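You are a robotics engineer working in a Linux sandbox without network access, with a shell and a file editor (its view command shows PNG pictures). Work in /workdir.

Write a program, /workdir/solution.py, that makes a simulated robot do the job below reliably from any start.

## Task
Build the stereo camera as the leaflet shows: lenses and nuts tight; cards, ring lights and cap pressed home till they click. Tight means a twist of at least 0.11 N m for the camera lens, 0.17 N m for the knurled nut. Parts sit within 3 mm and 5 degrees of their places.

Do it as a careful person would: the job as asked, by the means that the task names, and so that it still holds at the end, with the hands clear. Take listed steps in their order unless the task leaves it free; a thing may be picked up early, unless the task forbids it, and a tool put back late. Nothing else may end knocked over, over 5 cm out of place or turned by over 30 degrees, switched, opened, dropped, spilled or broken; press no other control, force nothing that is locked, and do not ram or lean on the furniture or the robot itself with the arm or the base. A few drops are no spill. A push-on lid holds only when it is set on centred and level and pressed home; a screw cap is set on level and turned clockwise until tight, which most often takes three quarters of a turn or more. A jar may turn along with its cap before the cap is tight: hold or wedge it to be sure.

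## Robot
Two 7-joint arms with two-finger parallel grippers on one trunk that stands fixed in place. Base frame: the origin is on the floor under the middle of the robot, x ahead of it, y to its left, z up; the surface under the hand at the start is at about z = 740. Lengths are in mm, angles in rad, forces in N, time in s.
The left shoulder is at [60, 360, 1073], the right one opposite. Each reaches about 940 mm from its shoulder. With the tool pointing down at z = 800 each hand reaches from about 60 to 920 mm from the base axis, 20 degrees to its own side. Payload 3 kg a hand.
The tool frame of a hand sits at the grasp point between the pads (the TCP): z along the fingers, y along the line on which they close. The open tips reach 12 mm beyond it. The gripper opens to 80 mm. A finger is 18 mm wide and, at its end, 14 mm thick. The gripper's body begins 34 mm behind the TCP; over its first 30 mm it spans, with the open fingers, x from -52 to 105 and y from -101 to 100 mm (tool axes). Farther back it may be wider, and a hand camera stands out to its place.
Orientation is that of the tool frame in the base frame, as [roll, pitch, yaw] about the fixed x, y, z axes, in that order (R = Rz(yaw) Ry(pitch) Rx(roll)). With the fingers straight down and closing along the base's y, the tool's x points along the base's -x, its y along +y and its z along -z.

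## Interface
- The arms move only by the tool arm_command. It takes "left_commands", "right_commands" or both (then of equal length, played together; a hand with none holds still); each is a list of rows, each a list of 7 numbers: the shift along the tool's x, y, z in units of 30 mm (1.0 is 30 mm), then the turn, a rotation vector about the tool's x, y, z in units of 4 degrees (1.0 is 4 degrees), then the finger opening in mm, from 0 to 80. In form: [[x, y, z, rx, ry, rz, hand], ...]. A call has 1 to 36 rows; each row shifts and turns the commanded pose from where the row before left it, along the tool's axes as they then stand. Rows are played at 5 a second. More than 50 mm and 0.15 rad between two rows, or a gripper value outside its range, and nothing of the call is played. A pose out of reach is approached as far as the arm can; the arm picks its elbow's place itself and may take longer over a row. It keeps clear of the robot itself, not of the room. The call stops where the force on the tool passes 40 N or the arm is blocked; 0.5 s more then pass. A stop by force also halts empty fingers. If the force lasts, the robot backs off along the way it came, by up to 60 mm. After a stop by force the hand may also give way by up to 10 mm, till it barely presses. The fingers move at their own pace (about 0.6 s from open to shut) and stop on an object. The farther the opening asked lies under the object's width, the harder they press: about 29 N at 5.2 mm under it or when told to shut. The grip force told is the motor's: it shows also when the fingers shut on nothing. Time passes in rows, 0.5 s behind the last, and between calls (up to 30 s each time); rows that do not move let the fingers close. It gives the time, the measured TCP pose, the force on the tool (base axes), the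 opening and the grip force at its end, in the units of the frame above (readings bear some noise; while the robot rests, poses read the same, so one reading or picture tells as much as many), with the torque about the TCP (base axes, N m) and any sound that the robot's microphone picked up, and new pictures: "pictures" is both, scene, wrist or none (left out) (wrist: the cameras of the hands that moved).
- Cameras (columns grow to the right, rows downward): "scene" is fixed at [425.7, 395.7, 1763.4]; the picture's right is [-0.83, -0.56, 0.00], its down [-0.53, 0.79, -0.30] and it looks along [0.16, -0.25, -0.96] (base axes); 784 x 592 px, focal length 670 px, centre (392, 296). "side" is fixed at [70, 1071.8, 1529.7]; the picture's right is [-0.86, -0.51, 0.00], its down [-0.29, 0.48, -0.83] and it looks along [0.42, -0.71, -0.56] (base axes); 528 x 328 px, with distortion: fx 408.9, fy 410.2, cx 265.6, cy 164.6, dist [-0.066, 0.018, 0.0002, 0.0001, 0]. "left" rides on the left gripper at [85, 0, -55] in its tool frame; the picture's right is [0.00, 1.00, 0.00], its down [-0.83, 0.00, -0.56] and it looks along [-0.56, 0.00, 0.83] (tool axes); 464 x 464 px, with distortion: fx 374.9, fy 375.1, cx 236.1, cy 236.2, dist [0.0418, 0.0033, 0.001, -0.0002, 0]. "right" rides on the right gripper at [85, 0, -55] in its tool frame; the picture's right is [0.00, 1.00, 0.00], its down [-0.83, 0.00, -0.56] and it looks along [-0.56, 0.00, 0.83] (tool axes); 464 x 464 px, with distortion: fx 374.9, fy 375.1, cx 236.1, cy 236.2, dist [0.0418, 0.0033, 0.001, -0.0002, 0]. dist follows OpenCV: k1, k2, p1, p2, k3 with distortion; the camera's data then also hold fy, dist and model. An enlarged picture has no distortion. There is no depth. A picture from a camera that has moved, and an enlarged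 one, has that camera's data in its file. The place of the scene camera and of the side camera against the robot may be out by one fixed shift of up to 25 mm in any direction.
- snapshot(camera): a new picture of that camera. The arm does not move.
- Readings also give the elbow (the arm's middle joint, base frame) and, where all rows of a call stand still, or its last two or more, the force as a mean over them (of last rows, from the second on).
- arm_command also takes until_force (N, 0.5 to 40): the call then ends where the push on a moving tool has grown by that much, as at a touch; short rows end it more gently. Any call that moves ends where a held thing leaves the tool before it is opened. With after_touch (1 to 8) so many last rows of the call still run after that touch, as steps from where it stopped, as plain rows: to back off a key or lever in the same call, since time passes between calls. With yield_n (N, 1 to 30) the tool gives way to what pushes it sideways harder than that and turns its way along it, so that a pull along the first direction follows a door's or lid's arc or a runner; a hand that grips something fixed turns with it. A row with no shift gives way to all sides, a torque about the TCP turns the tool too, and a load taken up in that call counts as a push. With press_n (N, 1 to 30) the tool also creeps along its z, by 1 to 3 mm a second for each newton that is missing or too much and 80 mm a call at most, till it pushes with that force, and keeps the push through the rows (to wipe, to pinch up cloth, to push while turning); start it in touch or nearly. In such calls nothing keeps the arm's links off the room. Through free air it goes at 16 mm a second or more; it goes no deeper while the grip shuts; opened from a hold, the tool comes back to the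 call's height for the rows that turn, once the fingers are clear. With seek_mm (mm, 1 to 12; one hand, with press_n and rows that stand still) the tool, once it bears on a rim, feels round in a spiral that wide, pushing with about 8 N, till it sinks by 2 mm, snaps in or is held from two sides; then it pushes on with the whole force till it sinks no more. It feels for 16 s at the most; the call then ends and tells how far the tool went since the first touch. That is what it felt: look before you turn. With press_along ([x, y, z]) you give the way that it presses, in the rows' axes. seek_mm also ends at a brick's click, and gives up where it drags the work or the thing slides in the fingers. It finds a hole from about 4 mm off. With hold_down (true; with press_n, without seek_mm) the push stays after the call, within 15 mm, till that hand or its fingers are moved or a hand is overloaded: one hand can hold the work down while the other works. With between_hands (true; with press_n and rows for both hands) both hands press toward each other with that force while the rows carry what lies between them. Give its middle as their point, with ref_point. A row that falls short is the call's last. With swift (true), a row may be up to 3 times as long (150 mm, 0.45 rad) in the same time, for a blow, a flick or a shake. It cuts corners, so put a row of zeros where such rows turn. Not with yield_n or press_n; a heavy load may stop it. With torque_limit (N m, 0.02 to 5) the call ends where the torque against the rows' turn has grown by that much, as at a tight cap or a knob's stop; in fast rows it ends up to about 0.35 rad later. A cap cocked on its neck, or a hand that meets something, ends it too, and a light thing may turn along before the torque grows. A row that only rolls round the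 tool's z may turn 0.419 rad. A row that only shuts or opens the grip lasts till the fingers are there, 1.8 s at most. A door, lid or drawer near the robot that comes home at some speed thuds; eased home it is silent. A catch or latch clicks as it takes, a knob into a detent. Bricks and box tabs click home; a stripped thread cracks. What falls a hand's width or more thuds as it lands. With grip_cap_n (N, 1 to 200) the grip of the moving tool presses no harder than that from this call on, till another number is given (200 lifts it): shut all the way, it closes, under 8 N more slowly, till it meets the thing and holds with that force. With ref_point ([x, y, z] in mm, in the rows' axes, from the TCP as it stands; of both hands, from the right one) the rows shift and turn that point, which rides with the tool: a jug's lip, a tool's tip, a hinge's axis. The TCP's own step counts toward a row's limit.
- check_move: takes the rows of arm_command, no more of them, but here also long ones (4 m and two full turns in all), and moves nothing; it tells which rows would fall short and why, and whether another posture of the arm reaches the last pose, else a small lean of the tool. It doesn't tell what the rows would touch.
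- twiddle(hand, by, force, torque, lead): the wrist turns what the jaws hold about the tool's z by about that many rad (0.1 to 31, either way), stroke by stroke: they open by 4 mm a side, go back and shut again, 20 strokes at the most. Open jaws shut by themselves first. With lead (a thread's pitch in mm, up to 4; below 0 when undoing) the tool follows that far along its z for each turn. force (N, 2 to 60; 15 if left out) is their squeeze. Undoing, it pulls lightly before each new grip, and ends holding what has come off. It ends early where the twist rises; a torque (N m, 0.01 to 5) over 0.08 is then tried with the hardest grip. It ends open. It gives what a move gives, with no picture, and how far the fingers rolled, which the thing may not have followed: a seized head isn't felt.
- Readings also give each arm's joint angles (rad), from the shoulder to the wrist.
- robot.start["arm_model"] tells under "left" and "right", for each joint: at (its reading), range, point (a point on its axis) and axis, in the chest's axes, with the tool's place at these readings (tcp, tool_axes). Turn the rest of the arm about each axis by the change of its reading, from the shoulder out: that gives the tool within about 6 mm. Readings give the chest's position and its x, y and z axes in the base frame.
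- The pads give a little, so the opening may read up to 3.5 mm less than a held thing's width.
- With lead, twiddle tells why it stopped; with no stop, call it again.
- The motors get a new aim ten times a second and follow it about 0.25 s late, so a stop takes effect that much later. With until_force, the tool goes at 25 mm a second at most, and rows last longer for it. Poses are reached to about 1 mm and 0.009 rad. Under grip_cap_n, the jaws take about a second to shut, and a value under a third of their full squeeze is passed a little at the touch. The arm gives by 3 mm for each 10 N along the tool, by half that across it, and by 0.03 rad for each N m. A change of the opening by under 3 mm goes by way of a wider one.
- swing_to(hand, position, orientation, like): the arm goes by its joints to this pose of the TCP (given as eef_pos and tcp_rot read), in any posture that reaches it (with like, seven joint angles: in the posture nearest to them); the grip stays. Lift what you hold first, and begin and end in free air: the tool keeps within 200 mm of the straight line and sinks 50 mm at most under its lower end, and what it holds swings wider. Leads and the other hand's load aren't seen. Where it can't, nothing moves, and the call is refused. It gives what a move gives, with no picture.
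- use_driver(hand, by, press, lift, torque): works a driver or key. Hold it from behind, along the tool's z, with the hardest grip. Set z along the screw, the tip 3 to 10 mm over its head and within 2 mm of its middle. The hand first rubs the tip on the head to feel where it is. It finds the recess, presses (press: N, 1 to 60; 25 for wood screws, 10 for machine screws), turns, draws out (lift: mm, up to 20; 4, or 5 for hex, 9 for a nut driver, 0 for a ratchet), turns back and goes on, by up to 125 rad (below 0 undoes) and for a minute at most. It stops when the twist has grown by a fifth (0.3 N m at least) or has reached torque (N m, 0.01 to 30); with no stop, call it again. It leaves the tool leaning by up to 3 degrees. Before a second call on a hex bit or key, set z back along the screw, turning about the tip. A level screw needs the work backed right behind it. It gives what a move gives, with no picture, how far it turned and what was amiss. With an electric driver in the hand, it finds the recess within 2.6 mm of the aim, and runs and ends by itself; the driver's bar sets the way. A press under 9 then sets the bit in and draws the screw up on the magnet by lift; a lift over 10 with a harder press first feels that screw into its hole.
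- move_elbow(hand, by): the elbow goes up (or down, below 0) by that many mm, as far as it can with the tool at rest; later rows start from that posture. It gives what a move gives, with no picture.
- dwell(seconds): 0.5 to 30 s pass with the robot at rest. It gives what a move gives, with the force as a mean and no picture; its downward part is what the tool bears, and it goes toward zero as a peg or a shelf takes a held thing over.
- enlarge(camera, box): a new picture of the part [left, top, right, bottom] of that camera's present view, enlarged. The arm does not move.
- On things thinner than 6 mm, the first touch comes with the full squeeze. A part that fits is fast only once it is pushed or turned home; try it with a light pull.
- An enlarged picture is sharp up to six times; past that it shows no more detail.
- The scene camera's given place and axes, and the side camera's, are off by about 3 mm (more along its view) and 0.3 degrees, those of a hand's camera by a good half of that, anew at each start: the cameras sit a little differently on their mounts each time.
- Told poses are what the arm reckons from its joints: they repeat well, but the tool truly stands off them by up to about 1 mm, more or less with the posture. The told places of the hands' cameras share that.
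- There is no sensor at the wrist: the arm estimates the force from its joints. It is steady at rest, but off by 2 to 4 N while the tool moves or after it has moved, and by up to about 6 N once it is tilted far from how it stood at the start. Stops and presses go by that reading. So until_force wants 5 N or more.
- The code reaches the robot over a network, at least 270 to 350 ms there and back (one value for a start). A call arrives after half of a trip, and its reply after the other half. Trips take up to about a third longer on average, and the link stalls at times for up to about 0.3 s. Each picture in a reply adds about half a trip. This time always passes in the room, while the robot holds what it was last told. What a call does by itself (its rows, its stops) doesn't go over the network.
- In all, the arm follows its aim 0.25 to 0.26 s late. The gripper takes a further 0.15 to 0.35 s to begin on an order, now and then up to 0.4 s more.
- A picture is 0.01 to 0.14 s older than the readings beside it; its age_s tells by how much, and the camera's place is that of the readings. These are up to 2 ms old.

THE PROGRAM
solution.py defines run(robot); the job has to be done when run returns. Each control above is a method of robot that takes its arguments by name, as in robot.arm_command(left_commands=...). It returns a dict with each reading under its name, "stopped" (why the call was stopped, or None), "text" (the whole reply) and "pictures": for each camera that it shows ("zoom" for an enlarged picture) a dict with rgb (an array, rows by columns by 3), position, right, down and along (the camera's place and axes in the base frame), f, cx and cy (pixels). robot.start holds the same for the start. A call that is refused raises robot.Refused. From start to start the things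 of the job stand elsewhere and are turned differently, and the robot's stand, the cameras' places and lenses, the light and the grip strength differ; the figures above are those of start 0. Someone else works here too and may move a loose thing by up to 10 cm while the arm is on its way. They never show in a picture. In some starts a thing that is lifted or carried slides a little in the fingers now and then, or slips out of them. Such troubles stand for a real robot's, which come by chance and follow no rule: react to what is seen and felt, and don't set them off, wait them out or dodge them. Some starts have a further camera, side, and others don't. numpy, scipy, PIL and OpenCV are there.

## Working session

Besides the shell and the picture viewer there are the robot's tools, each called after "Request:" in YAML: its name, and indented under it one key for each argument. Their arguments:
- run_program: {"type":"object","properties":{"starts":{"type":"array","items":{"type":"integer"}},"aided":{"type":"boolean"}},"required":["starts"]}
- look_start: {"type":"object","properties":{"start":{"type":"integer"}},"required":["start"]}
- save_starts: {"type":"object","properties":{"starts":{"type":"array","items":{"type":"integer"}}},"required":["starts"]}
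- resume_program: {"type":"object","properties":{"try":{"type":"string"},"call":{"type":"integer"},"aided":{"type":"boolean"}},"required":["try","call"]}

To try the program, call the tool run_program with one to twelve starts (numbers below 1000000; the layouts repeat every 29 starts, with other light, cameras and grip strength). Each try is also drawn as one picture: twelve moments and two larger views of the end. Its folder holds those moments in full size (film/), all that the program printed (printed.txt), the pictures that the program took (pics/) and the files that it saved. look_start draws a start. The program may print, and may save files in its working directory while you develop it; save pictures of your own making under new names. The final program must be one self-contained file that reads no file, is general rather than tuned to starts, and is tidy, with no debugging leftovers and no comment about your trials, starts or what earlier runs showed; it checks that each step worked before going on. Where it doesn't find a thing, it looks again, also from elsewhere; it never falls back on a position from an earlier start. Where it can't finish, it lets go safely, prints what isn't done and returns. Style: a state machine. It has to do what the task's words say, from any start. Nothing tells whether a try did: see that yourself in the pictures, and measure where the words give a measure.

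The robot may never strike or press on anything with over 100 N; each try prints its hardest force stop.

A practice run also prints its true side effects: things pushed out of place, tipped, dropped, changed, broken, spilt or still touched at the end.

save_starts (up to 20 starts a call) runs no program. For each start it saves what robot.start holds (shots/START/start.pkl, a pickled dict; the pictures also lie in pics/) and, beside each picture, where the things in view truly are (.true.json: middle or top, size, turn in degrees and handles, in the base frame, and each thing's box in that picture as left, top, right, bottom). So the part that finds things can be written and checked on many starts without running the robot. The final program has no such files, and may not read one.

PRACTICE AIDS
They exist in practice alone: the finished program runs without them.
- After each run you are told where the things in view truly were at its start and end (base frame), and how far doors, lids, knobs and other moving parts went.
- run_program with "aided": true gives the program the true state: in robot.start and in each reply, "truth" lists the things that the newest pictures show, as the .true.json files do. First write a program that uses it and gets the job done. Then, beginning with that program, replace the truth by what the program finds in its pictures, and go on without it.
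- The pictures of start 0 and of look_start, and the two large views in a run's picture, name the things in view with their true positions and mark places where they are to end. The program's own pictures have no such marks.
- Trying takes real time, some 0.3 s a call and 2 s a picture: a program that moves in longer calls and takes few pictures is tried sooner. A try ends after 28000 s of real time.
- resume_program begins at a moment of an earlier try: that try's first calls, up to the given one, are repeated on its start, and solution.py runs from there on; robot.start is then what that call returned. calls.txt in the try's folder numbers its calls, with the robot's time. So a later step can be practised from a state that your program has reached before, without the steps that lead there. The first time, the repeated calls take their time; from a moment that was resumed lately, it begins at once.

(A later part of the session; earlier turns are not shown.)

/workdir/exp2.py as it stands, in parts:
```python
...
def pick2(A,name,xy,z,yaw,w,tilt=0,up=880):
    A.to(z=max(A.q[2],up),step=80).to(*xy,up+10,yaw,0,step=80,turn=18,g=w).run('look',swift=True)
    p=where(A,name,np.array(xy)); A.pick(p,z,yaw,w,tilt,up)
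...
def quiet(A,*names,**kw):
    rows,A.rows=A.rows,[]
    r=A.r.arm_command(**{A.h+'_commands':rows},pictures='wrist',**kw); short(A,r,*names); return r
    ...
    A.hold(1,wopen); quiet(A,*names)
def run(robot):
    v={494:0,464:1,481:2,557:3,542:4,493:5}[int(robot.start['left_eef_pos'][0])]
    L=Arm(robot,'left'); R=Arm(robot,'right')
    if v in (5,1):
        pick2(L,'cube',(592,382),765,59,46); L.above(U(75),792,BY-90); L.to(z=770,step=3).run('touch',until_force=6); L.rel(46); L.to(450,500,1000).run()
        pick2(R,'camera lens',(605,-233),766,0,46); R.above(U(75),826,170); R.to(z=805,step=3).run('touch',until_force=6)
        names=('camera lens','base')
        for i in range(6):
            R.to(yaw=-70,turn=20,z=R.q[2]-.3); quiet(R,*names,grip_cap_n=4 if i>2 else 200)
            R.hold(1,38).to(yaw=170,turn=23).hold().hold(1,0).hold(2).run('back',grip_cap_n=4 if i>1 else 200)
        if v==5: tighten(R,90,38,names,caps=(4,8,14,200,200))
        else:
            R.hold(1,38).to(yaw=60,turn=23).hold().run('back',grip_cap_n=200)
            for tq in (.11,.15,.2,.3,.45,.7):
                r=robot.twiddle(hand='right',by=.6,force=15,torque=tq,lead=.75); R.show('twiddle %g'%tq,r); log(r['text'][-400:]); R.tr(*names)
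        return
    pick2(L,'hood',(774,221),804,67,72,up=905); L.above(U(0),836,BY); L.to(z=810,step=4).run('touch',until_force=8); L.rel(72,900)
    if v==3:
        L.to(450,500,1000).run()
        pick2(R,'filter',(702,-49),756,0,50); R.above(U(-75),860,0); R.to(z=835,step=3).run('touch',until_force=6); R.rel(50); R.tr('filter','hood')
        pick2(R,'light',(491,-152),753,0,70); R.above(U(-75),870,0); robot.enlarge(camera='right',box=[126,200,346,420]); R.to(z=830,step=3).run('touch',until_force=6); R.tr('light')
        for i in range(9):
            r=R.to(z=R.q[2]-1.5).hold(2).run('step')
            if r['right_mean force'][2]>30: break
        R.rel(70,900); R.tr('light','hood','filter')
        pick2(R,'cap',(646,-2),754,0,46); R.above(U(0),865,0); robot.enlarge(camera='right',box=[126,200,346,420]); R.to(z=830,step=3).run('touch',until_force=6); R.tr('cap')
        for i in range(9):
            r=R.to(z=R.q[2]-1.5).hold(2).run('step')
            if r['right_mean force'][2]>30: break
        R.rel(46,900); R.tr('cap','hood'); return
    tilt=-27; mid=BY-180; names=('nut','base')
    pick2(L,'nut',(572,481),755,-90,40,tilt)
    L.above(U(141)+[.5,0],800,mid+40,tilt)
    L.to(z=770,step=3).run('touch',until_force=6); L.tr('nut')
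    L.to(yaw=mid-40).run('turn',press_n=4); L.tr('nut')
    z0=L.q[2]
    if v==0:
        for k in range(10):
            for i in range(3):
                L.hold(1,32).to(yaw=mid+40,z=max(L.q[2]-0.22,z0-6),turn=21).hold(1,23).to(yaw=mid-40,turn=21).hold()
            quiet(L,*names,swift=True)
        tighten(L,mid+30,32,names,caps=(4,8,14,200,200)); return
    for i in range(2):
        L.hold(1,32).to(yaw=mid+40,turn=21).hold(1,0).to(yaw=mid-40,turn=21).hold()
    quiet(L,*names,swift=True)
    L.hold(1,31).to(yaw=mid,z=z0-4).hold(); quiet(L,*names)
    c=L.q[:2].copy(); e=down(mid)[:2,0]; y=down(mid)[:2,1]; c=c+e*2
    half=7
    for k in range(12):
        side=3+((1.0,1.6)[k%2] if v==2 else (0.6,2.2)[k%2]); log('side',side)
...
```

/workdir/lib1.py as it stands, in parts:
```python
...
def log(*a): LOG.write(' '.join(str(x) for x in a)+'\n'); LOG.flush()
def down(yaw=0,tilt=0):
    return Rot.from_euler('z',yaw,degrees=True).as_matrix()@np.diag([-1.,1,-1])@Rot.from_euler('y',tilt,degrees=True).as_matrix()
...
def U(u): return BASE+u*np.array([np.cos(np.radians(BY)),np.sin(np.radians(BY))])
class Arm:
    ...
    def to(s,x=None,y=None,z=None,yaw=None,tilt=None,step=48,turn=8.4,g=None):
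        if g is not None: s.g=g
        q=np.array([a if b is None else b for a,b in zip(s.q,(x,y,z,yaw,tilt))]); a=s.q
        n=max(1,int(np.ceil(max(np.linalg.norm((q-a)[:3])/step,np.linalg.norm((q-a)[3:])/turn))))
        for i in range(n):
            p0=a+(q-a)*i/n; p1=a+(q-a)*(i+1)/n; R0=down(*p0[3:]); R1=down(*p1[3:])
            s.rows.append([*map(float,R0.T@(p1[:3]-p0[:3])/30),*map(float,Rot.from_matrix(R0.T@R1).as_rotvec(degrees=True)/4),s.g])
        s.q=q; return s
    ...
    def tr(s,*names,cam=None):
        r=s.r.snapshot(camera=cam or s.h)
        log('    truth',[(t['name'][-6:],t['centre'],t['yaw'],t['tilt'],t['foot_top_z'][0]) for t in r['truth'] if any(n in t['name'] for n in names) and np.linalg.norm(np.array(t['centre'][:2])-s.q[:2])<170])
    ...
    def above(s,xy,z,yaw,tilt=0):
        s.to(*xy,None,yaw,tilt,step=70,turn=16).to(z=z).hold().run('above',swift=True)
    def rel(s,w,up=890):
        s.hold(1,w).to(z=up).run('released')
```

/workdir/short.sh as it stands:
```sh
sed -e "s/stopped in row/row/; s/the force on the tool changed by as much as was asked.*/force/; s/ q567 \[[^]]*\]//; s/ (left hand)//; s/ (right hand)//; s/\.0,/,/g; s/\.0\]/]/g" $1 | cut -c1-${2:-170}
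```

```bash
cd /workdir && sh short.sh runs/012_start0/log.txt 400 | sed -n '6,24p' | sed -e "s/('base', /b(/; s/(' nut', /n(/;" | cut -c1-150; echo; sh short.sh runs/012_start58/log.txt 400 | sed -n '9,32p' | sed -e "s/('base', /b(/; s/(' nut', /n(/;" | cut -c1-150; grep -A1 -B1 truth runs/012_start29/log.txt | grep truth | cut -c1-200 | sed -e 's/.*a lens//' ; grep 'lens' runs/012_start29/log.txt | head -6 | sed -e 's/.*lens//'; sed -n 20,22p runs/012_start0/calls.txt | cut -c1-400
```

```text
released 3 t 13.6 [558.9, 181.8, 900.2] 89.0 F [-1.7, -1.4, -0.5] T [0.26, -0.12, 0.04] w 72.0 0.2 []
look 11 t 16.9 [571.8, 481.3, 889.9] -90.3 F [-0.7, -0.6, -0.5] T [0.16, -0.07, 0.14] w 39.8 0.2 []
over 5 t 19.4 [572.7, 482.1, 780.4] -90.1 F [-0.6, -2.5, -0.3] T [0.18, 0.09, 0.1] w 39.8 0.1 []
picked 9 t 22.5 [572.4, 481.3, 880.5] -90.0 F [-0.8, -2.7, -2.7] T [0.16, -0.06, 0.04] w 23.7 29.0 []
above 6 t 24.5 [562.5, 322.5, 800] -51.2 F [0.7, -0.1, -0.6] T [0.03, 0.05, -0.12] w 23.7 28.8 []
touch 10 t 27.1 [562.5, 322.6, 780.3] -51.1 F [0.3, -2, 0.1] T [0.19, 0.25, 0.19] w 23.7 28.8 ["row 9: force
    truth [('ed nut', [563, 322, 773], 176, 0, 765.0), ('ed nut', [659, 308, 748], -15, 0, 740.0)]
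turn 10 t 30.4 [562.4, 322.5, 777.8] -131.5 F [-2, -2.8, 7.9] T [0.35, -0.19, -0.13] w 23.7 29.2 []
    truth [('ed nut', [562, 322, 771], 95, 0, 763.0), ('ed nut', [659, 308, 748], -15, 0, 740.0)]
    41.3 yaw -131.7 z 776.0 Tz -0.08 F [-3.3, -3.2, 2.5] w 24.6 8.2 [b([559, 183, 752], 89.0), n([561, 323, 770], -137.0)] []
    51.1 yaw -131.6 z 776.3 Tz -0.08 F [-4, -4.8, 2.7] w 24.2 6.7 [b([559, 183, 752], 89.0), n([562, 323, 770], 4.0)] []
    61.0 yaw -131.4 z 776.1 Tz -0.03 F [-4.4, -4.4, 1.5] w 24.6 9.1 [b([559, 183, 752], 89.0), n([562, 323, 769], 134.0)] []
    70.5 yaw -131.7 z 776.4 Tz -0.19 F [-3.7, -3.6, 2.6] w 24.2 6.8 [b([559, 183, 752], 89.0), n([562, 323, 768], -86.0)] []
    80.9 yaw -131.5 z 775.9 Tz -0.03 F [-2.7, -3.6, 1.9] w 24.6 8.7 [b([559, 183, 752], 89.0), n([561, 323, 768], 43.0)] []
    90.7 yaw -131.8 z 776.5 Tz -0.14 F [-3.2, -5.1, 1.1] w 24.2 7.0 [b([559, 183, 752], 89.0), n([562, 323, 767], -177.0)] []
    100.6 yaw -131.3 z 776.9 Tz 0.03 F [-4.6, -3.4, 0.1] w 24.6 9.0 [b([559, 183, 752], 89.0), n([562, 323, 766], -45.0)] []
    110.2 yaw -131.4 z 776.4 Tz -0.22 F [-4.6, -4.1, 0.9] w 24.2 7.2 [b([559, 184, 752], 89.0), n([562, 324, 766], 94.0)] []
    120.3 yaw -131.7 z 776.9 Tz -0.03 F [-4.7, -3.2, 2.3] w 24.6 8.4 [b([559, 183, 752], 89.0), n([562, 323, 765], -136.0)] []
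    130.0 yaw -131.6 z 776.5 Tz -0.09 F [-5.6, -1.9, 1.3] w 24.4 7.5 [b([559, 184, 752], 88.0), n([563, 324, 765], 148.0)] []

picked 9 t 22.9 [572.2, 480.7, 880.3] -90.2 F [1.4, -1.8, 1.4] T [0.43, 0, -0.18] w 23.8 34.9 []
above 6 t 25.0 [562.3, 322.1, 799.8] -51.4 F [-0.1, -0.3, 0.3] T [0.2, -0.04, -0.1] w 23.8 34.7 []
touch 10 t 27.5 [561.7, 321.8, 778.4] -51.4 F [0.9, 0.3, -4.7] T [-0.13, 0.11, -0.23] w 23.8 34.7 ["row 8: force
    truth [('ed nut', [562, 322, 773], 174, 0, 765.0), ('ed nut', [658, 309, 748], -15, 0, 740.0)]
turn 10 t 31.0 [562.8, 322.2, 778.1] -131.4 F [1.9, -2.8, 4.4] T [0.26, 0.09, -0.07] w 23.8 35.5 []
    truth [('ed nut', [562, 323, 771], 94, 0, 763.0), ('ed nut', [658, 309, 748], -15, 0, 740.0)]
    38.5 yaw -131.7 z 776.9 Tz -0.02 F [-2.3, -3.9, 1.7] w 24.2 34.8 [b([558, 183, 752], 89.0), n([561, 323, 770], -67.0)] []
    41.2 yaw -91.1 z 772.8 Tz 0.07 F [0.3, 1.1, 1.1] w 31.2 0.1 [b([558, 183, 752], 89.0), n([561, 323, 770], -67.0)] []
side 4.0
    43.9 yaw -91.2 z 773.4 Tz -0.05 F [0.6, -1.1, 0.6] w 31.2 0.5 [b([559, 183, 752], 89.0), n([562, 323, 770], -40.0)] []
    48.1 yaw -91.2 z 773.1 Tz -0.12 F [3.1, -0.6, 0.1] w 31.2 0.0 [b([559, 183, 752], 89.0), n([561, 323, 771], 51.0)] []
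side 4.6
    50.8 yaw -91.2 z 773.0 Tz -0.14 F [1.7, -1.4, 1.4] w 31.2 0.0 [b([558, 183, 752], 89.0), n([561, 323, 771], 98.0)] []
    55.1 yaw -91.2 z 773.2 Tz -0.16 F [0.6, -0.7, 0] w 31.2 0.5 [b([559, 183, 752], 89.0), n([561, 324, 771], -136.0)] []
side 4.0
    57.8 yaw -91.2 z 772.8 Tz -0.12 F [1.8, 1, -0.7] w 31.2 0.3 [b([559, 183, 752], 89.0), n([562, 323, 771], -36.0)] []
    62.1 yaw -91.2 z 773.2 Tz -0.08 F [1.8, 0, 0.1] w 31.5 1.1 [b([559, 183, 752], 89.0), n([562, 323, 771], 179.0)] []
side 4.6
    64.8 yaw -91.2 z 773.6 Tz -0.2 F [4, 0, -0.8] w 31.5 1.1 [b([559, 184, 752], 89.0), n([561, 323, 771], -51.0)] []
    69.0 yaw -91.2 z 773.3 Tz -0.18 F [1.3, -0.6, 1] w 31.5 1.0 [b([559, 184, 752], 89.0), n([561, 324, 771], -171.0)] []
side 4.0
    71.7 yaw -91.2 z 773.2 Tz -0.02 F [0.6, -0.1, 0.1] w 31.2 0.2 [b([559, 184, 752], 89.0), n([562, 324, 771], -78.0)] []
    75.9 yaw -91.2 z 773.1 Tz -0.24 F [1.2, -1.3, -0.7] w 31.2 0.1 [b([559, 184, 752], 89.0), n([562, 324, 771], 164.0)] []
side 4.6
', [561.0, 256.0, 801.0], 105.0, 0, 785.0)]
', [561.0, 256.0, 801.0], 107.0, 0, 785.0)]
', [561.0, 256.0, 801.0], 107.0, 0, 785.0)]
', [561.0, 256.0, 801.0], 103.0, 0, 785.0)]
', [561.0, 256.0, 801.0], 103.0, 0, 785.0)]
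', [561.0, 256.0, 801.0], 103.0, 0, 785.0)]
', [561.0, 256.0, 803.0], -134.0)] []
', [561.0, 256.0, 802.0], -15.0)] []
', [561.0, 256.0, 802.0], 106.0)] []
', [561.0, 256.0, 801.0], -133.0)] []
', [561.0, 256.0, 801.0], 114.0)] []
', [561.0, 256.0, 801.0], 104.0)] []
20 70.5 s arm_command
21 80.9 s arm_command
22 90.7 s arm_command
```

```bash
cd /workdir && python3 - <<'EOF'
s=open('exp2.py').read()
s=s[:s.index('def run(robot)')]+'''
def run(robot):
    v={494:0,464:1,481:2,557:3,542:4,493:5}[int(robot.start['left_eef_pos'][0])]
    L=Arm(robot,'left'); R=Arm(robot,'right'); names=('nut','base')
    if v==1:
        for val in (0.004,0.0004,0.006,0.014,-0.024):
            r=robot.arm_command(right_commands=[[0,0,val,0,0,val*10,80]]*34+[[0]*6+[80]]*2); log('round',val,val*34*30,r['right_eef_pos'],r['right_tcp_rot'])
        pick2(L,'nut',(572,481),753,60,40)
        L.above(U(141)+[.5,0],800,100); L.to(z=770,step=3).run('touch',until_force=6); L.tr('nut')
        L.to(yaw=-20).run('turn',press_n=4); L.tr('nut'); L.to(z=772)
        L.rows=[]; L.q[2]=L.r.dwell(seconds=.5)['left_eef_pos'][2]; L.hold(1,32).to(z=772).run('z')
        for k in range(8):
            L.hold(1,32).to(yaw=100,turn=23).hold(1,0).hold(2).to(yaw=-140,turn=23).hold(); quiet(L,*names,grip_cap_n=200 if k<7 else 3)
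        for k in range(3):
            L.hold(1,32).to(yaw=0,turn=23).hold(1,0).hold(2).to(yaw=-60,turn=6).hold(); quiet(L,*names,grip_cap_n=3)
        L.hold(1,32).to(yaw=60,turn=23).run('back',grip_cap_n=200)
        for tq in (.05,.08,.11,.14,.17,.2,.25,.3,.4):
            r=robot.twiddle(hand='left',by=.5,force=min(42,tq*150),torque=tq); log(tq,[l for l in r['text'].split('\\n') if l.startswith(('fing','stro','stop','heard'))]); L.tr('nut')
        return
    pick2(L,'hood',(774,221),804,67,72,up=905); L.above(U(0),836,BY); L.to(z=810,step=4).run('touch',until_force=8); L.rel(72,900)
    tilt=-27; mid=BY-180
    pick2(L,'nut',(572,481),756,-90,40,tilt)
    L.above(U(141)+[.5,0],800,mid+35,tilt)
    L.to(z=770,step=3).run('touch',until_force=6); L.tr('nut')
    L.to(yaw=mid-35).run('turn',press_n=4); L.tr('nut')
    z0=L.q[2]
    L.hold(1,32).to(yaw=mid+35,turn=21).hold(1,0).to(yaw=mid-35,turn=21).hold()
    quiet(L,*names,swift=True)
    L.hold(1,31).to(yaw=mid,z=775).hold(); quiet(L,*names)
    c=L.q[:2].copy(); e=down(mid)[:2,0]; y=down(mid)[:2,1]; c0=c.copy(); c=c+e*2
    half,side,n,hold,per={0:(7,4.3,7,1,4),2:(8,4.3,8,0,6),3:(9,5,18,0,9),4:(10,4.6,7,0,4),5:(7,3.8,7,0,6)}[v]
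    for k in range(28//per+1):
        for i in range(per):
            L.to(*(c-e*half+y*side),step=99).to(*(c+e*half+y*side),step=n).hold(hold).to(*(c+e*half-y*side),step=99).to(*(c-e*half-y*side),step=n).hold(hold)
        quiet(L,*names)
    L.to(*c0).hold(); quiet(L,*names)
    for k in range(4):
        L.hold(1,32).to(yaw=mid+30,turn=21).hold(1,0).run('back',swift=True)
        L.to(yaw=mid-30,turn=6); quiet(L,*names)
    L.hold(1,32).to(yaw=mid).to(z=800); quiet(L,*names)
'''
open('exp3.py','w').write(s)
EOF
cat lib1.py exp3.py > solution.py
```

```text
(no output)
```

Request:
run_program:
  starts: [0,29,58,87,116,145]
  aided: true

```text
start 0: the program ran to its end; ended at 125 s after 36 calls; force stops 0; side effects: none; picture: runs/013_start0/film.png
truly, at the start (base frame, mm): camera base middle [559.0, 181.0, 752.0], turned 89.0 degrees; camera cube middle [592.0, 382.0, 759.0], turned 149.0 degrees; camera cube middle [844.0, 499.0, 759.0], turned -112.0 degrees; pattern projector middle [831.0, 428.0, 771.0], turned -128.0 degrees; camera hood middle [774.0, 221.0, 782.0], turned -113.0 degrees; lens filter middle [802.0, -45.0, 747.0], turned -93.0 degrees; lens filter middle [702.0, -49.0, 747.0], turned 156.0 degrees; image card middle [725.0, 410.0, 769.0], turned -90.0 degrees; power card middle [725.0, 470.0, 769.0], turned -90.0 degrees; camera lens middle [605.0, -233.0, 755.0], turned -65.0 degrees; camera lens middle [752.0, -197.0, 755.0], turned 3.0 degrees; knurled nut middle [572.0, 481.0, 748.0], turned 138.0 degrees; ring light middle [538.0, -28.0, 749.0], turned -76.0 degrees; knurled nut middle [659.0, 308.0, 748.0], turned -15.0 degrees; ring light middle [491.0, -152.0, 749.0], turned -33.0 degrees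; projector cap middle [646.0, -2.0, 747.0], turned 78.0 degrees
truly, at the end (base frame, mm): camera base middle [558.0, 182.0, 752.0], turned 89.0 degrees; camera cube middle [592.0, 382.0, 759.0], turned 149.0 degrees; camera cube middle [844.0, 499.0, 759.0], turned -112.0 degrees; pattern projector middle [831.0, 428.0, 771.0], turned -128.0 degrees; camera hood middle [559.0, 181.0, 794.0], turned -91.0 degrees; lens filter middle [802.0, -45.0, 747.0], turned -93.0 degrees; lens filter middle [702.0, -49.0, 747.0], turned 156.0 degrees; image card middle [725.0, 410.0, 769.0], turned -90.0 degrees; power card middle [725.0, 470.0, 769.0], turned -90.0 degrees; camera lens middle [605.0, -233.0, 755.0], turned -65.0 degrees; camera lens middle [752.0, -197.0, 755.0], turned 3.0 degrees; knurled nut middle [561.0, 322.0, 765.0], turned -38.0 degrees; ring light middle [538.0, -28.0, 749.0], turned -76.0 degrees; knurled nut middle [659.0, 308.0, 748.0], turned -15.0 degrees; ring light middle [491.0, -152.0, 749.0], turned -33.0 degrees; projector cap middle [646.0, -2.0, 747.0], turned 78.0 degrees

start 29: the program ran to its end; ended at 263 s after 46 calls; force stops 0; side effects: none; picture: runs/013_start29/film.png
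truly, at the start (base frame, mm): camera base middle [559.0, 181.0, 752.0], turned 89.0 degrees; camera cube middle [592.0, 382.0, 759.0], turned 149.0 degrees; camera cube middle [844.0, 499.0, 759.0], turned -112.0 degrees; pattern projector middle [831.0, 428.0, 771.0], turned -128.0 degrees; camera hood middle [774.0, 221.0, 782.0], turned -113.0 degrees; lens filter middle [802.0, -45.0, 747.0], turned -93.0 degrees; lens filter middle [702.0, -49.0, 747.0], turned 156.0 degrees; image card middle [725.0, 410.0, 769.0], turned -90.0 degrees; power card middle [725.0, 470.0, 769.0], turned -90.0 degrees; camera lens middle [605.0, -233.0, 755.0], turned -65.0 degrees; camera lens middle [752.0, -197.0, 755.0], turned 3.0 degrees; knurled nut middle [572.0, 481.0, 748.0], turned 138.0 degrees; ring light middle [538.0, -28.0, 749.0], turned -76.0 degrees; knurled nut middle [659.0, 308.0, 748.0], turned -15.0 degrees; ring light middle [491.0, -152.0, 749.0], turned -33.0 degrees; projector cap middle [646.0, -2.0, 747.0], turned 78.0 degrees
truly, at the end (base frame, mm): camera base middle [558.0, 182.0, 752.0], turned 89.0 degrees; camera cube middle [592.0, 382.0, 759.0], turned 149.0 degrees; camera cube middle [844.0, 499.0, 759.0], turned -112.0 degrees; pattern projector middle [831.0, 428.0, 771.0], turned -128.0 degrees; camera hood middle [774.0, 221.0, 782.0], turned -113.0 degrees; lens filter middle [802.0, -45.0, 747.0], turned -93.0 degrees; lens filter middle [702.0, -49.0, 747.0], turned 156.0 degrees; image card middle [725.0, 410.0, 769.0], turned -90.0 degrees; power card middle [725.0, 470.0, 769.0], turned -90.0 degrees; camera lens middle [605.0, -233.0, 755.0], turned -65.0 degrees; camera lens middle [752.0, -197.0, 755.0], turned 3.0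 degrees; knurled nut middle [561.0, 322.0, 765.0], turned 177.0 degrees; ring light middle [538.0, -28.0, 749.0], turned -76.0 degrees; knurled nut middle [659.0, 308.0, 748.0], turned -15.0 degrees; ring light middle [491.0, -152.0, 749.0], turned -33.0 degrees; projector cap middle [646.0, -2.0, 747.0], turned 78.0 degrees

start 58: the program crashed; ended at 39 s after 19 calls; force stops 0; side effects: none; picture: runs/013_start58/film.png
truly, at the start (base frame, mm): camera base middle [559.0, 181.0, 752.0], turned 89.0 degrees; camera cube middle [592.0, 382.0, 759.0], turned 149.0 degrees; camera cube middle [844.0, 499.0, 759.0], turned -112.0 degrees; pattern projector middle [831.0, 428.0, 771.0], turned -128.0 degrees; camera hood middle [774.0, 222.0, 782.0], turned -113.0 degrees; lens filter middle [802.0, -45.0, 747.0], turned -93.0 degrees; lens filter middle [702.0, -49.0, 747.0], turned 156.0 degrees; image card middle [725.0, 410.0, 769.0], turned -90.0 degrees; power card middle [725.0, 470.0, 769.0], turned -90.0 degrees; camera lens middle [605.0, -233.0, 755.0], turned -65.0 degrees; camera lens middle [752.0, -197.0, 755.0], turned 3.0 degrees; knurled nut middle [572.0, 481.0, 748.0], turned 138.0 degrees; ring light middle [538.0, -28.0, 749.0], turned -76.0 degrees; knurled nut middle [658.0, 309.0, 748.0], turned -15.0 degrees; ring light middle [491.0, -152.0, 749.0], turned -33.0 degrees; projector cap middle [646.0, -2.0, 747.0], turned 78.0 degrees
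truly, at the end (base frame, mm): camera base middle [559.0, 182.0, 752.0], turned 89.0 degrees; camera cube middle [592.0, 382.0, 759.0], turned 149.0 degrees; camera cube middle [844.0, 499.0, 759.0], turned -112.0 degrees; pattern projector middle [831.0, 428.0, 771.0], turned -128.0 degrees; camera hood middle [559.0, 183.0, 794.0], turned -91.0 degrees; lens filter middle [802.0, -45.0, 747.0], turned -93.0 degrees; lens filter middle [702.0, -49.0, 747.0], turned 156.0 degrees; image card middle [725.0, 410.0, 769.0], turned -90.0 degrees; power card middle [725.0, 470.0, 769.0], turned -90.0 degrees; camera lens middle [605.0, -233.0, 755.0], turned -65.0 degrees; camera lens middle [752.0, -197.0, 755.0], turned 3.0 degrees; knurled nut middle [561.0, 322.0, 771.0], turned 31.0 degrees; ring light middle [538.0, -28.0, 749.0], turned -76.0 degrees; knurled nut middle [658.0, 309.0, 748.0], turned -15.0 degrees; ring light middle [491.0, -152.0, 749.0], turned -33.0 degrees; projector cap middle [646.0, -2.0, 747.0], turned 78.0 degrees
Traceback (most recent call last):
  File "solution.py", line 106, in run
    quiet(L,*names)
    ~~~~~^^^^^^^^^^
  File "solution.py", line 63, in quiet
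    r=A.r.arm_command(**{A.h+'_commands':rows},pictures='wrist',**kw); short(A,r,*names); return r
Refused: the rows must be a list of 1 to 36 entries

start 87: the program crashed; ended at 38 s after 19 calls; force stops 0; side effects: none; picture: runs/013_start87/film.png
truly, at the start (base frame, mm): camera base middle [559.0, 181.0, 752.0], turned 89.0 degrees; camera cube middle [592.0, 382.0, 759.0], turned 149.0 degrees; camera cube middle [844.0, 499.0, 759.0], turned -112.0 degrees; pattern projector middle [831.0, 428.0, 771.0], turned -128.0 degrees; camera hood middle [774.0, 221.0, 782.0], turned -113.0 degrees; lens filter middle [802.0, -45.0, 747.0], turned -93.0 degrees; lens filter middle [702.0, -49.0, 747.0], turned 156.0 degrees; image card middle [725.0, 410.0, 769.0], turned -90.0 degrees; power card middle [725.0, 470.0, 769.0], turned -90.0 degrees; camera lens middle [605.0, -233.0, 755.0], turned -65.0 degrees; camera lens middle [752.0, -197.0, 755.0], turned 3.0 degrees; knurled nut middle [572.0, 481.0, 748.0], turned 138.0 degrees; ring light middle [538.0, -28.0, 749.0], turned -76.0 degrees; knurled nut middle [659.0, 308.0, 748.0], turned -15.0 degrees; ring light middle [491.0, -152.0, 749.0], turned -33.0 degrees; projector cap middle [646.0, -2.0, 747.0], turned 78.0 degrees
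truly, at the end (base frame, mm): camera base middle [558.0, 181.0, 752.0], turned 89.0 degrees; camera cube middle [592.0, 382.0, 759.0], turned 149.0 degrees; camera cube middle [844.0, 499.0, 759.0], turned -112.0 degrees; pattern projector middle [831.0, 428.0, 771.0], turned -128.0 degrees; camera hood middle [558.0, 182.0, 794.0], turned -91.0 degrees; lens filter middle [802.0, -45.0, 747.0], turned -93.0 degrees; lens filter middle [702.0, -49.0, 747.0], turned 156.0 degrees; image card middle [725.0, 410.0, 769.0], turned -90.0 degrees; power card middle [725.0, 470.0, 769.0], turned -90.0 degrees; camera lens middle [605.0, -233.0, 755.0], turned -65.0 degrees; camera lens middle [752.0, -197.0, 755.0], turned 3.0 degrees; knurled nut middle [561.0, 321.0, 771.0], turned 31.0 degrees; ring light middle [538.0, -28.0, 749.0], turned -76.0 degrees; knurled nut middle [659.0, 308.0, 748.0], turned -15.0 degrees; ring light middle [491.0, -152.0, 749.0], turned -33.0 degrees; projector cap middle [646.0, -2.0, 747.0], turned 78.0 degrees
Traceback (most recent call last):
  File "solution.py", line 106, in run
    quiet(L,*names)
    ~~~~~^^^^^^^^^^
  File "solution.py", line 63, in quiet
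    r=A.r.arm_command(**{A.h+'_commands':rows},pictures='wrist',**kw); short(A,r,*names); return r
Refused: the rows must be a list of 1 to 36 entries

start 116: the program ran to its end; ended at 122 s after 36 calls; force stops 0; side effects: none; picture: runs/013_start116/film.png
truly, at the start (base frame, mm): camera base middle [559.0, 181.0, 752.0], turned 89.0 degrees; camera cube middle [592.0, 382.0, 759.0], turned 149.0 degrees; camera cube middle [844.0, 499.0, 759.0], turned -112.0 degrees; pattern projector middle [831.0, 428.0, 771.0], turned -128.0 degrees; camera hood middle [774.0, 221.0, 782.0], turned -113.0 degrees; lens filter middle [802.0, -45.0, 747.0], turned -93.0 degrees; lens filter middle [702.0, -49.0, 747.0], turned 156.0 degrees; image card middle [725.0, 410.0, 769.0], turned -90.0 degrees; power card middle [725.0, 470.0, 769.0], turned -90.0 degrees; camera lens middle [605.0, -233.0, 755.0], turned -65.0 degrees; camera lens middle [752.0, -197.0, 755.0], turned 3.0 degrees; knurled nut middle [572.0, 481.0, 748.0], turned 138.0 degrees; ring light middle [538.0, -28.0, 749.0], turned -76.0 degrees; knurled nut middle [659.0, 308.0, 748.0], turned -15.0 degrees; ring light middle [491.0, -152.0, 749.0], turned -33.0 degrees; projector cap middle [646.0, -2.0, 747.0], turned 78.0 degrees
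truly, at the end (base frame, mm): camera base middle [553.0, 179.0, 752.0], turned 87.0 degrees; camera cube middle [592.0, 382.0, 759.0], turned 149.0 degrees; camera cube middle [844.0, 499.0, 759.0], turned -112.0 degrees; pattern projector middle [831.0, 428.0, 771.0], turned -128.0 degrees; camera hood middle [553.0, 178.0, 794.0], turned -93.0 degrees; lens filter middle [802.0, -45.0, 747.0], turned -93.0 degrees; lens filter middle [702.0, -49.0, 747.0], turned 156.0 degrees; image card middle [725.0, 410.0, 769.0], turned -90.0 degrees; power card middle [725.0, 470.0, 769.0], turned -90.0 degrees; camera lens middle [605.0, -233.0, 755.0], turned -65.0 degrees; camera lens middle [752.0, -197.0, 755.0], turned 3.0 degrees; knurled nut middle [560.0, 319.0, 765.0], turned 121.0 degrees; ring light middle [538.0, -28.0, 749.0], turned -76.0 degrees; knurled nut middle [659.0, 308.0, 748.0], turned -15.0 degrees; ring light middle [491.0, -152.0, 749.0], turned -33.0 degrees; projector cap middle [646.0, -2.0, 747.0], turned 78.0 degrees

start 145: the program ran to its end; ended at 103 s after 33 calls; force stops 0; side effects: none; picture: runs/013_start145/film.png
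truly, at the start (base frame, mm): camera base middle [559.0, 181.0, 752.0], turned 89.0 degrees; camera cube middle [592.0, 382.0, 759.0], turned 149.0 degrees; camera cube middle [844.0, 499.0, 759.0], turned -112.0 degrees; pattern projector middle [831.0, 428.0, 771.0], turned -128.0 degrees; camera hood middle [774.0, 221.0, 782.0], turned -113.0 degrees; lens filter middle [802.0, -45.0, 747.0], turned -93.0 degrees; lens filter middle [702.0, -49.0, 747.0], turned 156.0 degrees; image card middle [725.0, 410.0, 769.0], turned -90.0 degrees; power card middle [725.0, 470.0, 769.0], turned -90.0 degrees; camera lens middle [605.0, -233.0, 755.0], turned -65.0 degrees; camera lens middle [752.0, -197.0, 755.0], turned 3.0 degrees; knurled nut middle [572.0, 481.0, 748.0], turned 138.0 degrees; ring light middle [538.0, -28.0, 749.0], turned -76.0 degrees; knurled nut middle [659.0, 308.0, 748.0], turned -15.0 degrees; ring light middle [491.0, -152.0, 749.0], turned -33.0 degrees; projector cap middle [646.0, -2.0, 747.0], turned 78.0 degrees
truly, at the end (base frame, mm): camera base middle [559.0, 182.0, 752.0], turned 89.0 degrees; camera cube middle [592.0, 382.0, 759.0], turned 149.0 degrees; camera cube middle [844.0, 499.0, 759.0], turned -112.0 degrees; pattern projector middle [831.0, 428.0, 771.0], turned -128.0 degrees; camera hood middle [559.0, 182.0, 794.0], turned -91.0 degrees; lens filter middle [802.0, -45.0, 747.0], turned -93.0 degrees; lens filter middle [702.0, -49.0, 747.0], turned 156.0 degrees; image card middle [725.0, 410.0, 769.0], turned -90.0 degrees; power card middle [725.0, 470.0, 769.0], turned -90.0 degrees; camera lens middle [605.0, -233.0, 755.0], turned -65.0 degrees; camera lens middle [752.0, -197.0, 755.0], turned 3.0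 degrees; knurled nut middle [562.0, 322.0, 767.0], turned 146.0 degrees; ring light middle [538.0, -28.0, 749.0], turned -76.0 degrees; knurled nut middle [659.0, 308.0, 748.0], turned -15.0 degrees; ring light middle [491.0, -152.0, 749.0], turned -33.0 degrees; projector cap middle [646.0, -2.0, 747.0], turned 78.0 degrees
```

```bash
cd /workdir && f(){ sh short.sh runs/013_start$1/log.txt 400 | grep -v '^back\|^look\|^over\|^picked\|^above\|^released' | sed -e "s/('base', /b(/; s/(' nut', /n(/; s/, ('ed nut', \[659.*//; s/, 752\]/]/; s/truth \[('ed nut',//" | cut -c1-$2; }; echo == 29; f 29 130; for s in 0 116 145; do echo == $s; f $s 125 | tail -n +5; done
```

```text
== 29
round 0.004 4.08 [578.5, -165.1, 1059.4] [3.14, 0.002, 3.045]
round 0.0004 0.40800000000000003 [578.5, -165.1, 1059.4] [3.14, 0.002, 3.037]
round 0.006 6.12 [578.9, -165.2, 1052.5] [3.14, 0.002, 2.892]
round 0.014 14.280000000000001 [578.8, -165.2, 1039.6] [3.14, 0.002, 2.56]
round -0.024 -24.48 [579, -165, 1062.7] [-3.141, 0.002, 3.131]
touch 10 t 52.5 [561.9, 321.9, 775.4] 100.1 F [-3.3, 0.6, 1.5] T [0.1, -0.3, 0.21] w 23.6 41.8 ["row 10: force
     [562, 321, 771], 176, 0, 763.0)
turn 15 t 56.9 [562.4, 321, 775.1] -20.3 F [-1.2, -2.6, 3.5] T [0.07, -0.21, 0.13] w 23.6 42.0 []
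     [562, 321, 771], 56, 0, 763.0)
z 2 t 60.4 [562.2, 321.2, 770.3] -20.3 F [-3.1, -0.3, 0.2] T [0.05, -0.44, 0.07] w 31.6 0.0 []
    66.4 yaw -140.1 z 770.0 Tz 0.04 F [-1.8, -0.9, 0.4] w 23.9 41.9 [b([559, 182], 89.0), n([563, 322, 770], 175.0)] []
    74.1 yaw -140.1 z 770.3 Tz -0.01 F [-4.1, -1.9, 0.1] w 23.9 41.6 [b([559, 182], 89.0), n([563, 322, 769], -65.0)] []
    82.5 yaw -139.8 z 770.2 Tz 0.11 F [-1.9, -2.7, -0.4] w 23.6 41.9 [b([559, 182, 753], 89.0), n([563, 322, 769], 55.0)] []
    90.0 yaw -140.1 z 770.7 Tz 0.1 F [-4.4, -1.3, 1.7] w 23.6 41.6 [b([559, 181], 89.0), n([562, 321, 768], 175.0)] []
    97.5 yaw -140.2 z 770.7 Tz 0.12 F [-3.8, 0.1, 0.6] w 23.6 41.9 [b([559, 182], 89.0), n([563, 322, 767], -65.0)] []
    105.3 yaw -140.2 z 770.8 Tz 0.05 F [-2.8, -0.3, 1.4] w 23.6 41.8 [b([559, 181], 89.0), n([562, 321, 767], 55.0)] []
    113.0 yaw -140.1 z 771.1 Tz -0.08 F [-4.5, -2.1, 1.1] w 23.6 42.0 [b([559, 182], 89.0), n([563, 322, 766], 175.0)] []
    122.2 yaw -140.2 z 771.4 Tz 0.05 F [-5, -2.6, 1.5] w 24.2 4.3 [b([559, 181], 89.0), n([562, 321, 765], -65.0)] []
    129.7 yaw -60.1 z 771.2 Tz 0.11 F [-5.8, -1.6, 1] w 24.8 5.4 [b([559, 182], 89.0), n([562, 322, 765], -125.0)] []
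    136.9 yaw -59.9 z 771.0 Tz 0.04 F [-4.8, -0.7, 3.1] w 24.5 3.5 [b([559, 182], 89.0), n([562, 322, 765], -159.0)] []
    144.0 yaw -60.2 z 770.6 Tz 0.06 F [-1.2, 0.3, -1.3] w 24.5 3.7 [b([559, 182], 89.0), n([562, 322, 765], -160.0)] []
0.05 ['fingers rolled: 0.035', 'strokes: 2', 'stopped: the twist at the wrist rose to the torque asked for']
     [562, 322, 765], -166, 0, 757.0)
0.08 ['fingers rolled: 0.0', 'strokes: 2', 'stopped: the twist at the wrist rose to the torque asked for']
     [562, 322, 765], -167, 0, 757.0)
0.11 ['fingers rolled: 0.0', 'strokes: 2', 'stopped: the twist at the wrist rose to the torque asked for']
     [562, 322, 765], -169, 0, 757.0)
0.14 ['fingers rolled: 0.035', 'strokes: 2', 'stopped: the twist at the wrist rose to the torque asked for']
     [562, 322, 765], -170, 0, 757.0)
0.17 ['fingers rolled: 0.017', 'strokes: 2', 'stopped: the twist at the wrist rose to the torque asked for']
     [562, 322, 765], -175, 0, 757.0)
0.2 ['fingers rolled: 0.035', 'strokes: 2', 'stopped: the twist at the wrist rose to the torque asked for']
     [562, 322, 765], -180, 0, 757.0)
0.25 ['fingers rolled: 0.035', 'strokes: 2', 'stopped: the twist at the wrist rose to the torque asked for']
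     [562, 322, 765], 177, 0, 757.0)
0.3 ['fingers rolled: 0.017', 'strokes: 2', 'stopped: the twist at the wrist rose to the torque asked for']
     [562, 322, 765], 177, 0, 757.0)
0.4 ['fingers rolled: 0.506', 'strokes: 1']
     [561, 322, 765], 177, 0, 757.0)
== 0
     [562, 322, 771], 97, 0, 763.0)
    35.5 yaw -126.3 z 778.3 Tz -0.23 F [-3.2, -5.5, 1.1] w 24.2 28.6 [b([558, 181], 89.0), n([561, 321, 771], 26.0)] []
    38.4 yaw -91.2 z 773.5 Tz 0.23 F [-1, -1.2, 0.9] w 31.3 0.1 [b([558, 181], 89.0), n([561, 321, 771], 25.0)] []
    45.8 yaw -91.3 z 774.3 Tz -0.08 F [1.3, 1.5, 0] w 31.5 1.0 [b([559, 181], 89.0), n([562, 321, 770], 178.0)] []
    53.2 yaw -91.3 z 774.0 Tz 0.15 F [1.5, -0.9, -0.2] w 31.5 1.0 [b([558, 181], 89.0), n([561, 321, 769], -4.0)] []
    60.7 yaw -91.3 z 773.5 Tz 0.05 F [-0.7, -1.7, 0.8] w 31.5 0.9 [b([559, 181], 89.0), n([561, 321, 769], 144.0)] []
    68.2 yaw -91.3 z 774.0 Tz 0.02 F [-0.2, -1.9, 0.8] w 31.5 0.8 [b([559, 182], 89.0), n([562, 322, 768], -71.0)] []
    75.7 yaw -91.3 z 773.8 Tz 0.12 F [2, -1, 0] w 31.5 1.1 [b([558, 182], 89.0), n([561, 322, 768], 79.0)] []
    83.1 yaw -91.3 z 774.1 Tz -0.3 F [3.7, -3, -1] w 31.7 1.8 [b([558, 182], 89.0), n([562, 322, 767], -109.0)] []
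    90.5 yaw -91.3 z 773.8 Tz -0.05 F [-0.1, -1.2, -2.5] w 31.5 0.7 [b([559, 182], 89.0), n([562, 322, 767], 73.0)] []
    98.0 yaw -91.3 z 773.4 Tz -0.1 F [-0.3, -0.5, -0.6] w 31.3 0.7 [b([558, 182], 89.0), n([562, 322, 766], -157.0)] []
    99.3 yaw -91.3 z 773.2 Tz -0.03 F [-0.1, -2, -0.5] w 31.3 0.1 [b([558, 182], 89.0), n([562, 322, 766], -157.0)] []
    104.3 yaw -121.4 z 774.4 Tz 0.02 F [-1.7, -2, 3.1] w 24.2 28.8 [b([559, 182], 89.0), n([562, 322, 766], 143.0)] []
    110.2 yaw -121.4 z 773.9 Tz -0.19 F [-2.7, -1.7, 1] w 24.2 29.3 [b([558, 182], 89.0), n([561, 322, 766], 82.0)] []
    115.7 yaw -121.5 z 774.4 Tz -0.04 F [-2.2, -3.6, 4.2] w 23.9 29.2 [b([559, 182], 89.0), n([562, 322, 766], 21.0)] []
    121.8 yaw -121.2 z 773.8 Tz 0.02 F [-1.5, 0.5, -0.2] w 24.2 29.5 [b([558, 182], 89.0), n([561, 322, 765], -38.0)] []
    124.5 yaw -91.3 z 798.5 Tz -0.21 F [-0.7, -1.8, -0.1] w 32.2 0.0 [b([558, 182], 89.0), n([561, 322, 765], -38.0)] []
== 116
     [562, 322, 771], 100, 0, 763.0)
    34.9 yaw -126.2 z 777.1 Tz 0.04 F [-1.6, 0.2, 0.6] w 24.2 41.0 [b([559, 181], 89.0), n([561, 321, 771], 30.0)] []
    37.8 yaw -91.2 z 773.8 Tz -0.01 F [-0.6, 1.1, -0.3] w 31.0 0.0 [b([559, 181], 89.0), n([561, 321, 771], 30.0)] []
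    45.2 yaw -91.2 z 773.8 Tz -0.04 F [3.5, 2.7, 0.9] w 31.2 1.2 [b([559, 182], 89.0), n([561, 322, 770], 99.0)] []
    52.5 yaw -91.3 z 774.0 Tz -0.01 F [0.2, 0, -0.6] w 31.0 0.2 [b([559, 183], 89.0), n([561, 322, 769], -171.0)] []
    59.9 yaw -91.1 z 773.6 Tz -0.06 F [3.4, 2.3, -0.4] w 31.2 1.5 [b([559, 183], 89.0), n([561, 323, 768], -93.0)] []
    67.2 yaw -91.2 z 774.0 Tz -0.09 F [1, 2.7, -0.7] w 31.2 0.6 [b([558, 183], 89.0), n([561, 323, 767], -30.0)] []
    74.6 yaw -91.1 z 773.7 Tz 0.08 F [2.2, 3.7, -1.1] w 31.5 1.9 [b([559, 184], 89.0), n([561, 324, 767], 28.0)] []
    81.9 yaw -91.3 z 773.6 Tz -0.07 F [2, 0.6, 1.2] w 31.2 0.1 [b([558, 184], 89.0), n([561, 324, 766], 119.0)] []
    89.3 yaw -91.2 z 773.9 Tz -0.07 F [2.3, 2.2, 0.8] w 31.2 0.9 [b([558, 184], 89.0), n([561, 324, 765], -142.0)] []
    96.6 yaw -91.3 z 773.9 Tz 0.15 F [-1, 2.7, 0.9] w 31.0 0.1 [b([558, 184], 89.0), n([561, 324, 765], 168.0)] []
    98.0 yaw -91.3 z 773.1 Tz 0.05 F [-1.2, 1.8, 1] w 31.0 0.0 [b([558, 184], 89.0), n([561, 324, 765], 168.0)] []
    102.6 yaw -120.6 z 773.9 Tz 0.42 F [-1.3, 4.3, -1.2] w 23.8 40.6 [b([558, 182], 88.0), n([562, 322, 765], 135.0)] []
    107.9 yaw -120.9 z 773.9 Tz 0.15 F [1.8, 0.3, 1.4] w 24.0 41.0 [b([557, 181], 88.0), n([562, 321, 765], 124.0)] []
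    113.5 yaw -120.9 z 773.9 Tz 0.16 F [2.5, -0.4, 0.6] w 24.0 41.6 [b([553, 179], 87.0), n([560, 319, 765], 122.0)] []
    119.3 yaw -121.0 z 773.3 Tz 0.22 F [0.2, 2.9, 1.6] w 24.0 41.3 [b([553, 179], 87.0), n([560, 319, 765], 121.0)] []
    121.8 yaw -91.1 z 798.2 Tz -0.05 F [0.1, 0, -1.7] w 31.9 0.2 [b([553, 179], 87.0), n([560, 319, 765], 121.0)] []
== 145
     [562, 322, 771], 100, 0, 763.0)
    33.4 yaw -126.2 z 777.7 Tz 0.06 F [-0.9, -0.1, -0.6] w 24.2 26.3 [b([558, 182], 89.0), n([561, 322, 771], 30.0)] []
    36.0 yaw -91.3 z 774.5 Tz -0.06 F [-0.9, 0.9, -1] w 31.2 0.0 [b([558, 182], 89.0), n([561, 322, 771], 30.0)] []
    44.1 yaw -91.3 z 774.4 Tz 0.1 F [1.6, 3.9, 0.4] w 31.4 0.9 [b([559, 182], 89.0), n([562, 322, 770], -150.0)] []
    52.3 yaw -91.3 z 774.2 Tz -0.04 F [1.9, 4.7, -0.9] w 31.4 1.0 [b([559, 182], 89.0), n([562, 322, 769], -23.0)] []
    60.5 yaw -91.4 z 774.3 Tz -0.02 F [1.9, 4, -0.5] w 31.4 0.5 [b([559, 182], 89.0), n([562, 322, 769], 90.0)] []
    68.7 yaw -91.3 z 774.1 Tz 0.05 F [1.2, 3.2, -1.9] w 31.4 1.2 [b([559, 182], 89.0), n([562, 322, 768], -92.0)] []
    76.8 yaw -91.3 z 774.4 Tz -0.07 F [1.4, 3, 0.4] w 31.4 1.5 [b([559, 182], 89.0), n([562, 322, 768], 28.0)] []
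    78.1 yaw -91.3 z 773.9 Tz -0.02 F [-1.3, 1, -0.1] w 31.2 0.0 [b([559, 182], 89.0), n([562, 322, 768], 28.0)] []
    83.1 yaw -121.2 z 773.8 Tz -0.03 F [-0.7, 2.6, -2] w 24.2 26.3 [b([559, 182], 89.0), n([562, 322, 767], -32.0)] []
    88.7 yaw -121.4 z 774.4 Tz -0.1 F [0.4, 1.3, 0.3] w 24.4 26.1 [b([559, 182], 89.0), n([561, 322, 767], -93.0)] []
    94.3 yaw -121.2 z 774.2 Tz -0.1 F [-1.2, 1.1, 0] w 24.4 25.5 [b([559, 182], 89.0), n([562, 322, 767], -154.0)] []
    99.9 yaw -121.5 z 774.5 Tz -0.15 F [0.6, 3.6, 2.7] w 24.2 25.7 [b([559, 182], 89.0), n([562, 322, 767], 145.0)] []
    102.5 yaw -91.2 z 798.4 Tz -0.32 F [0.9, 2.2, -1.7] w 32.3 0.0 [b([559, 182], 89.0), n([562, 322, 767], 146.0)] []
```

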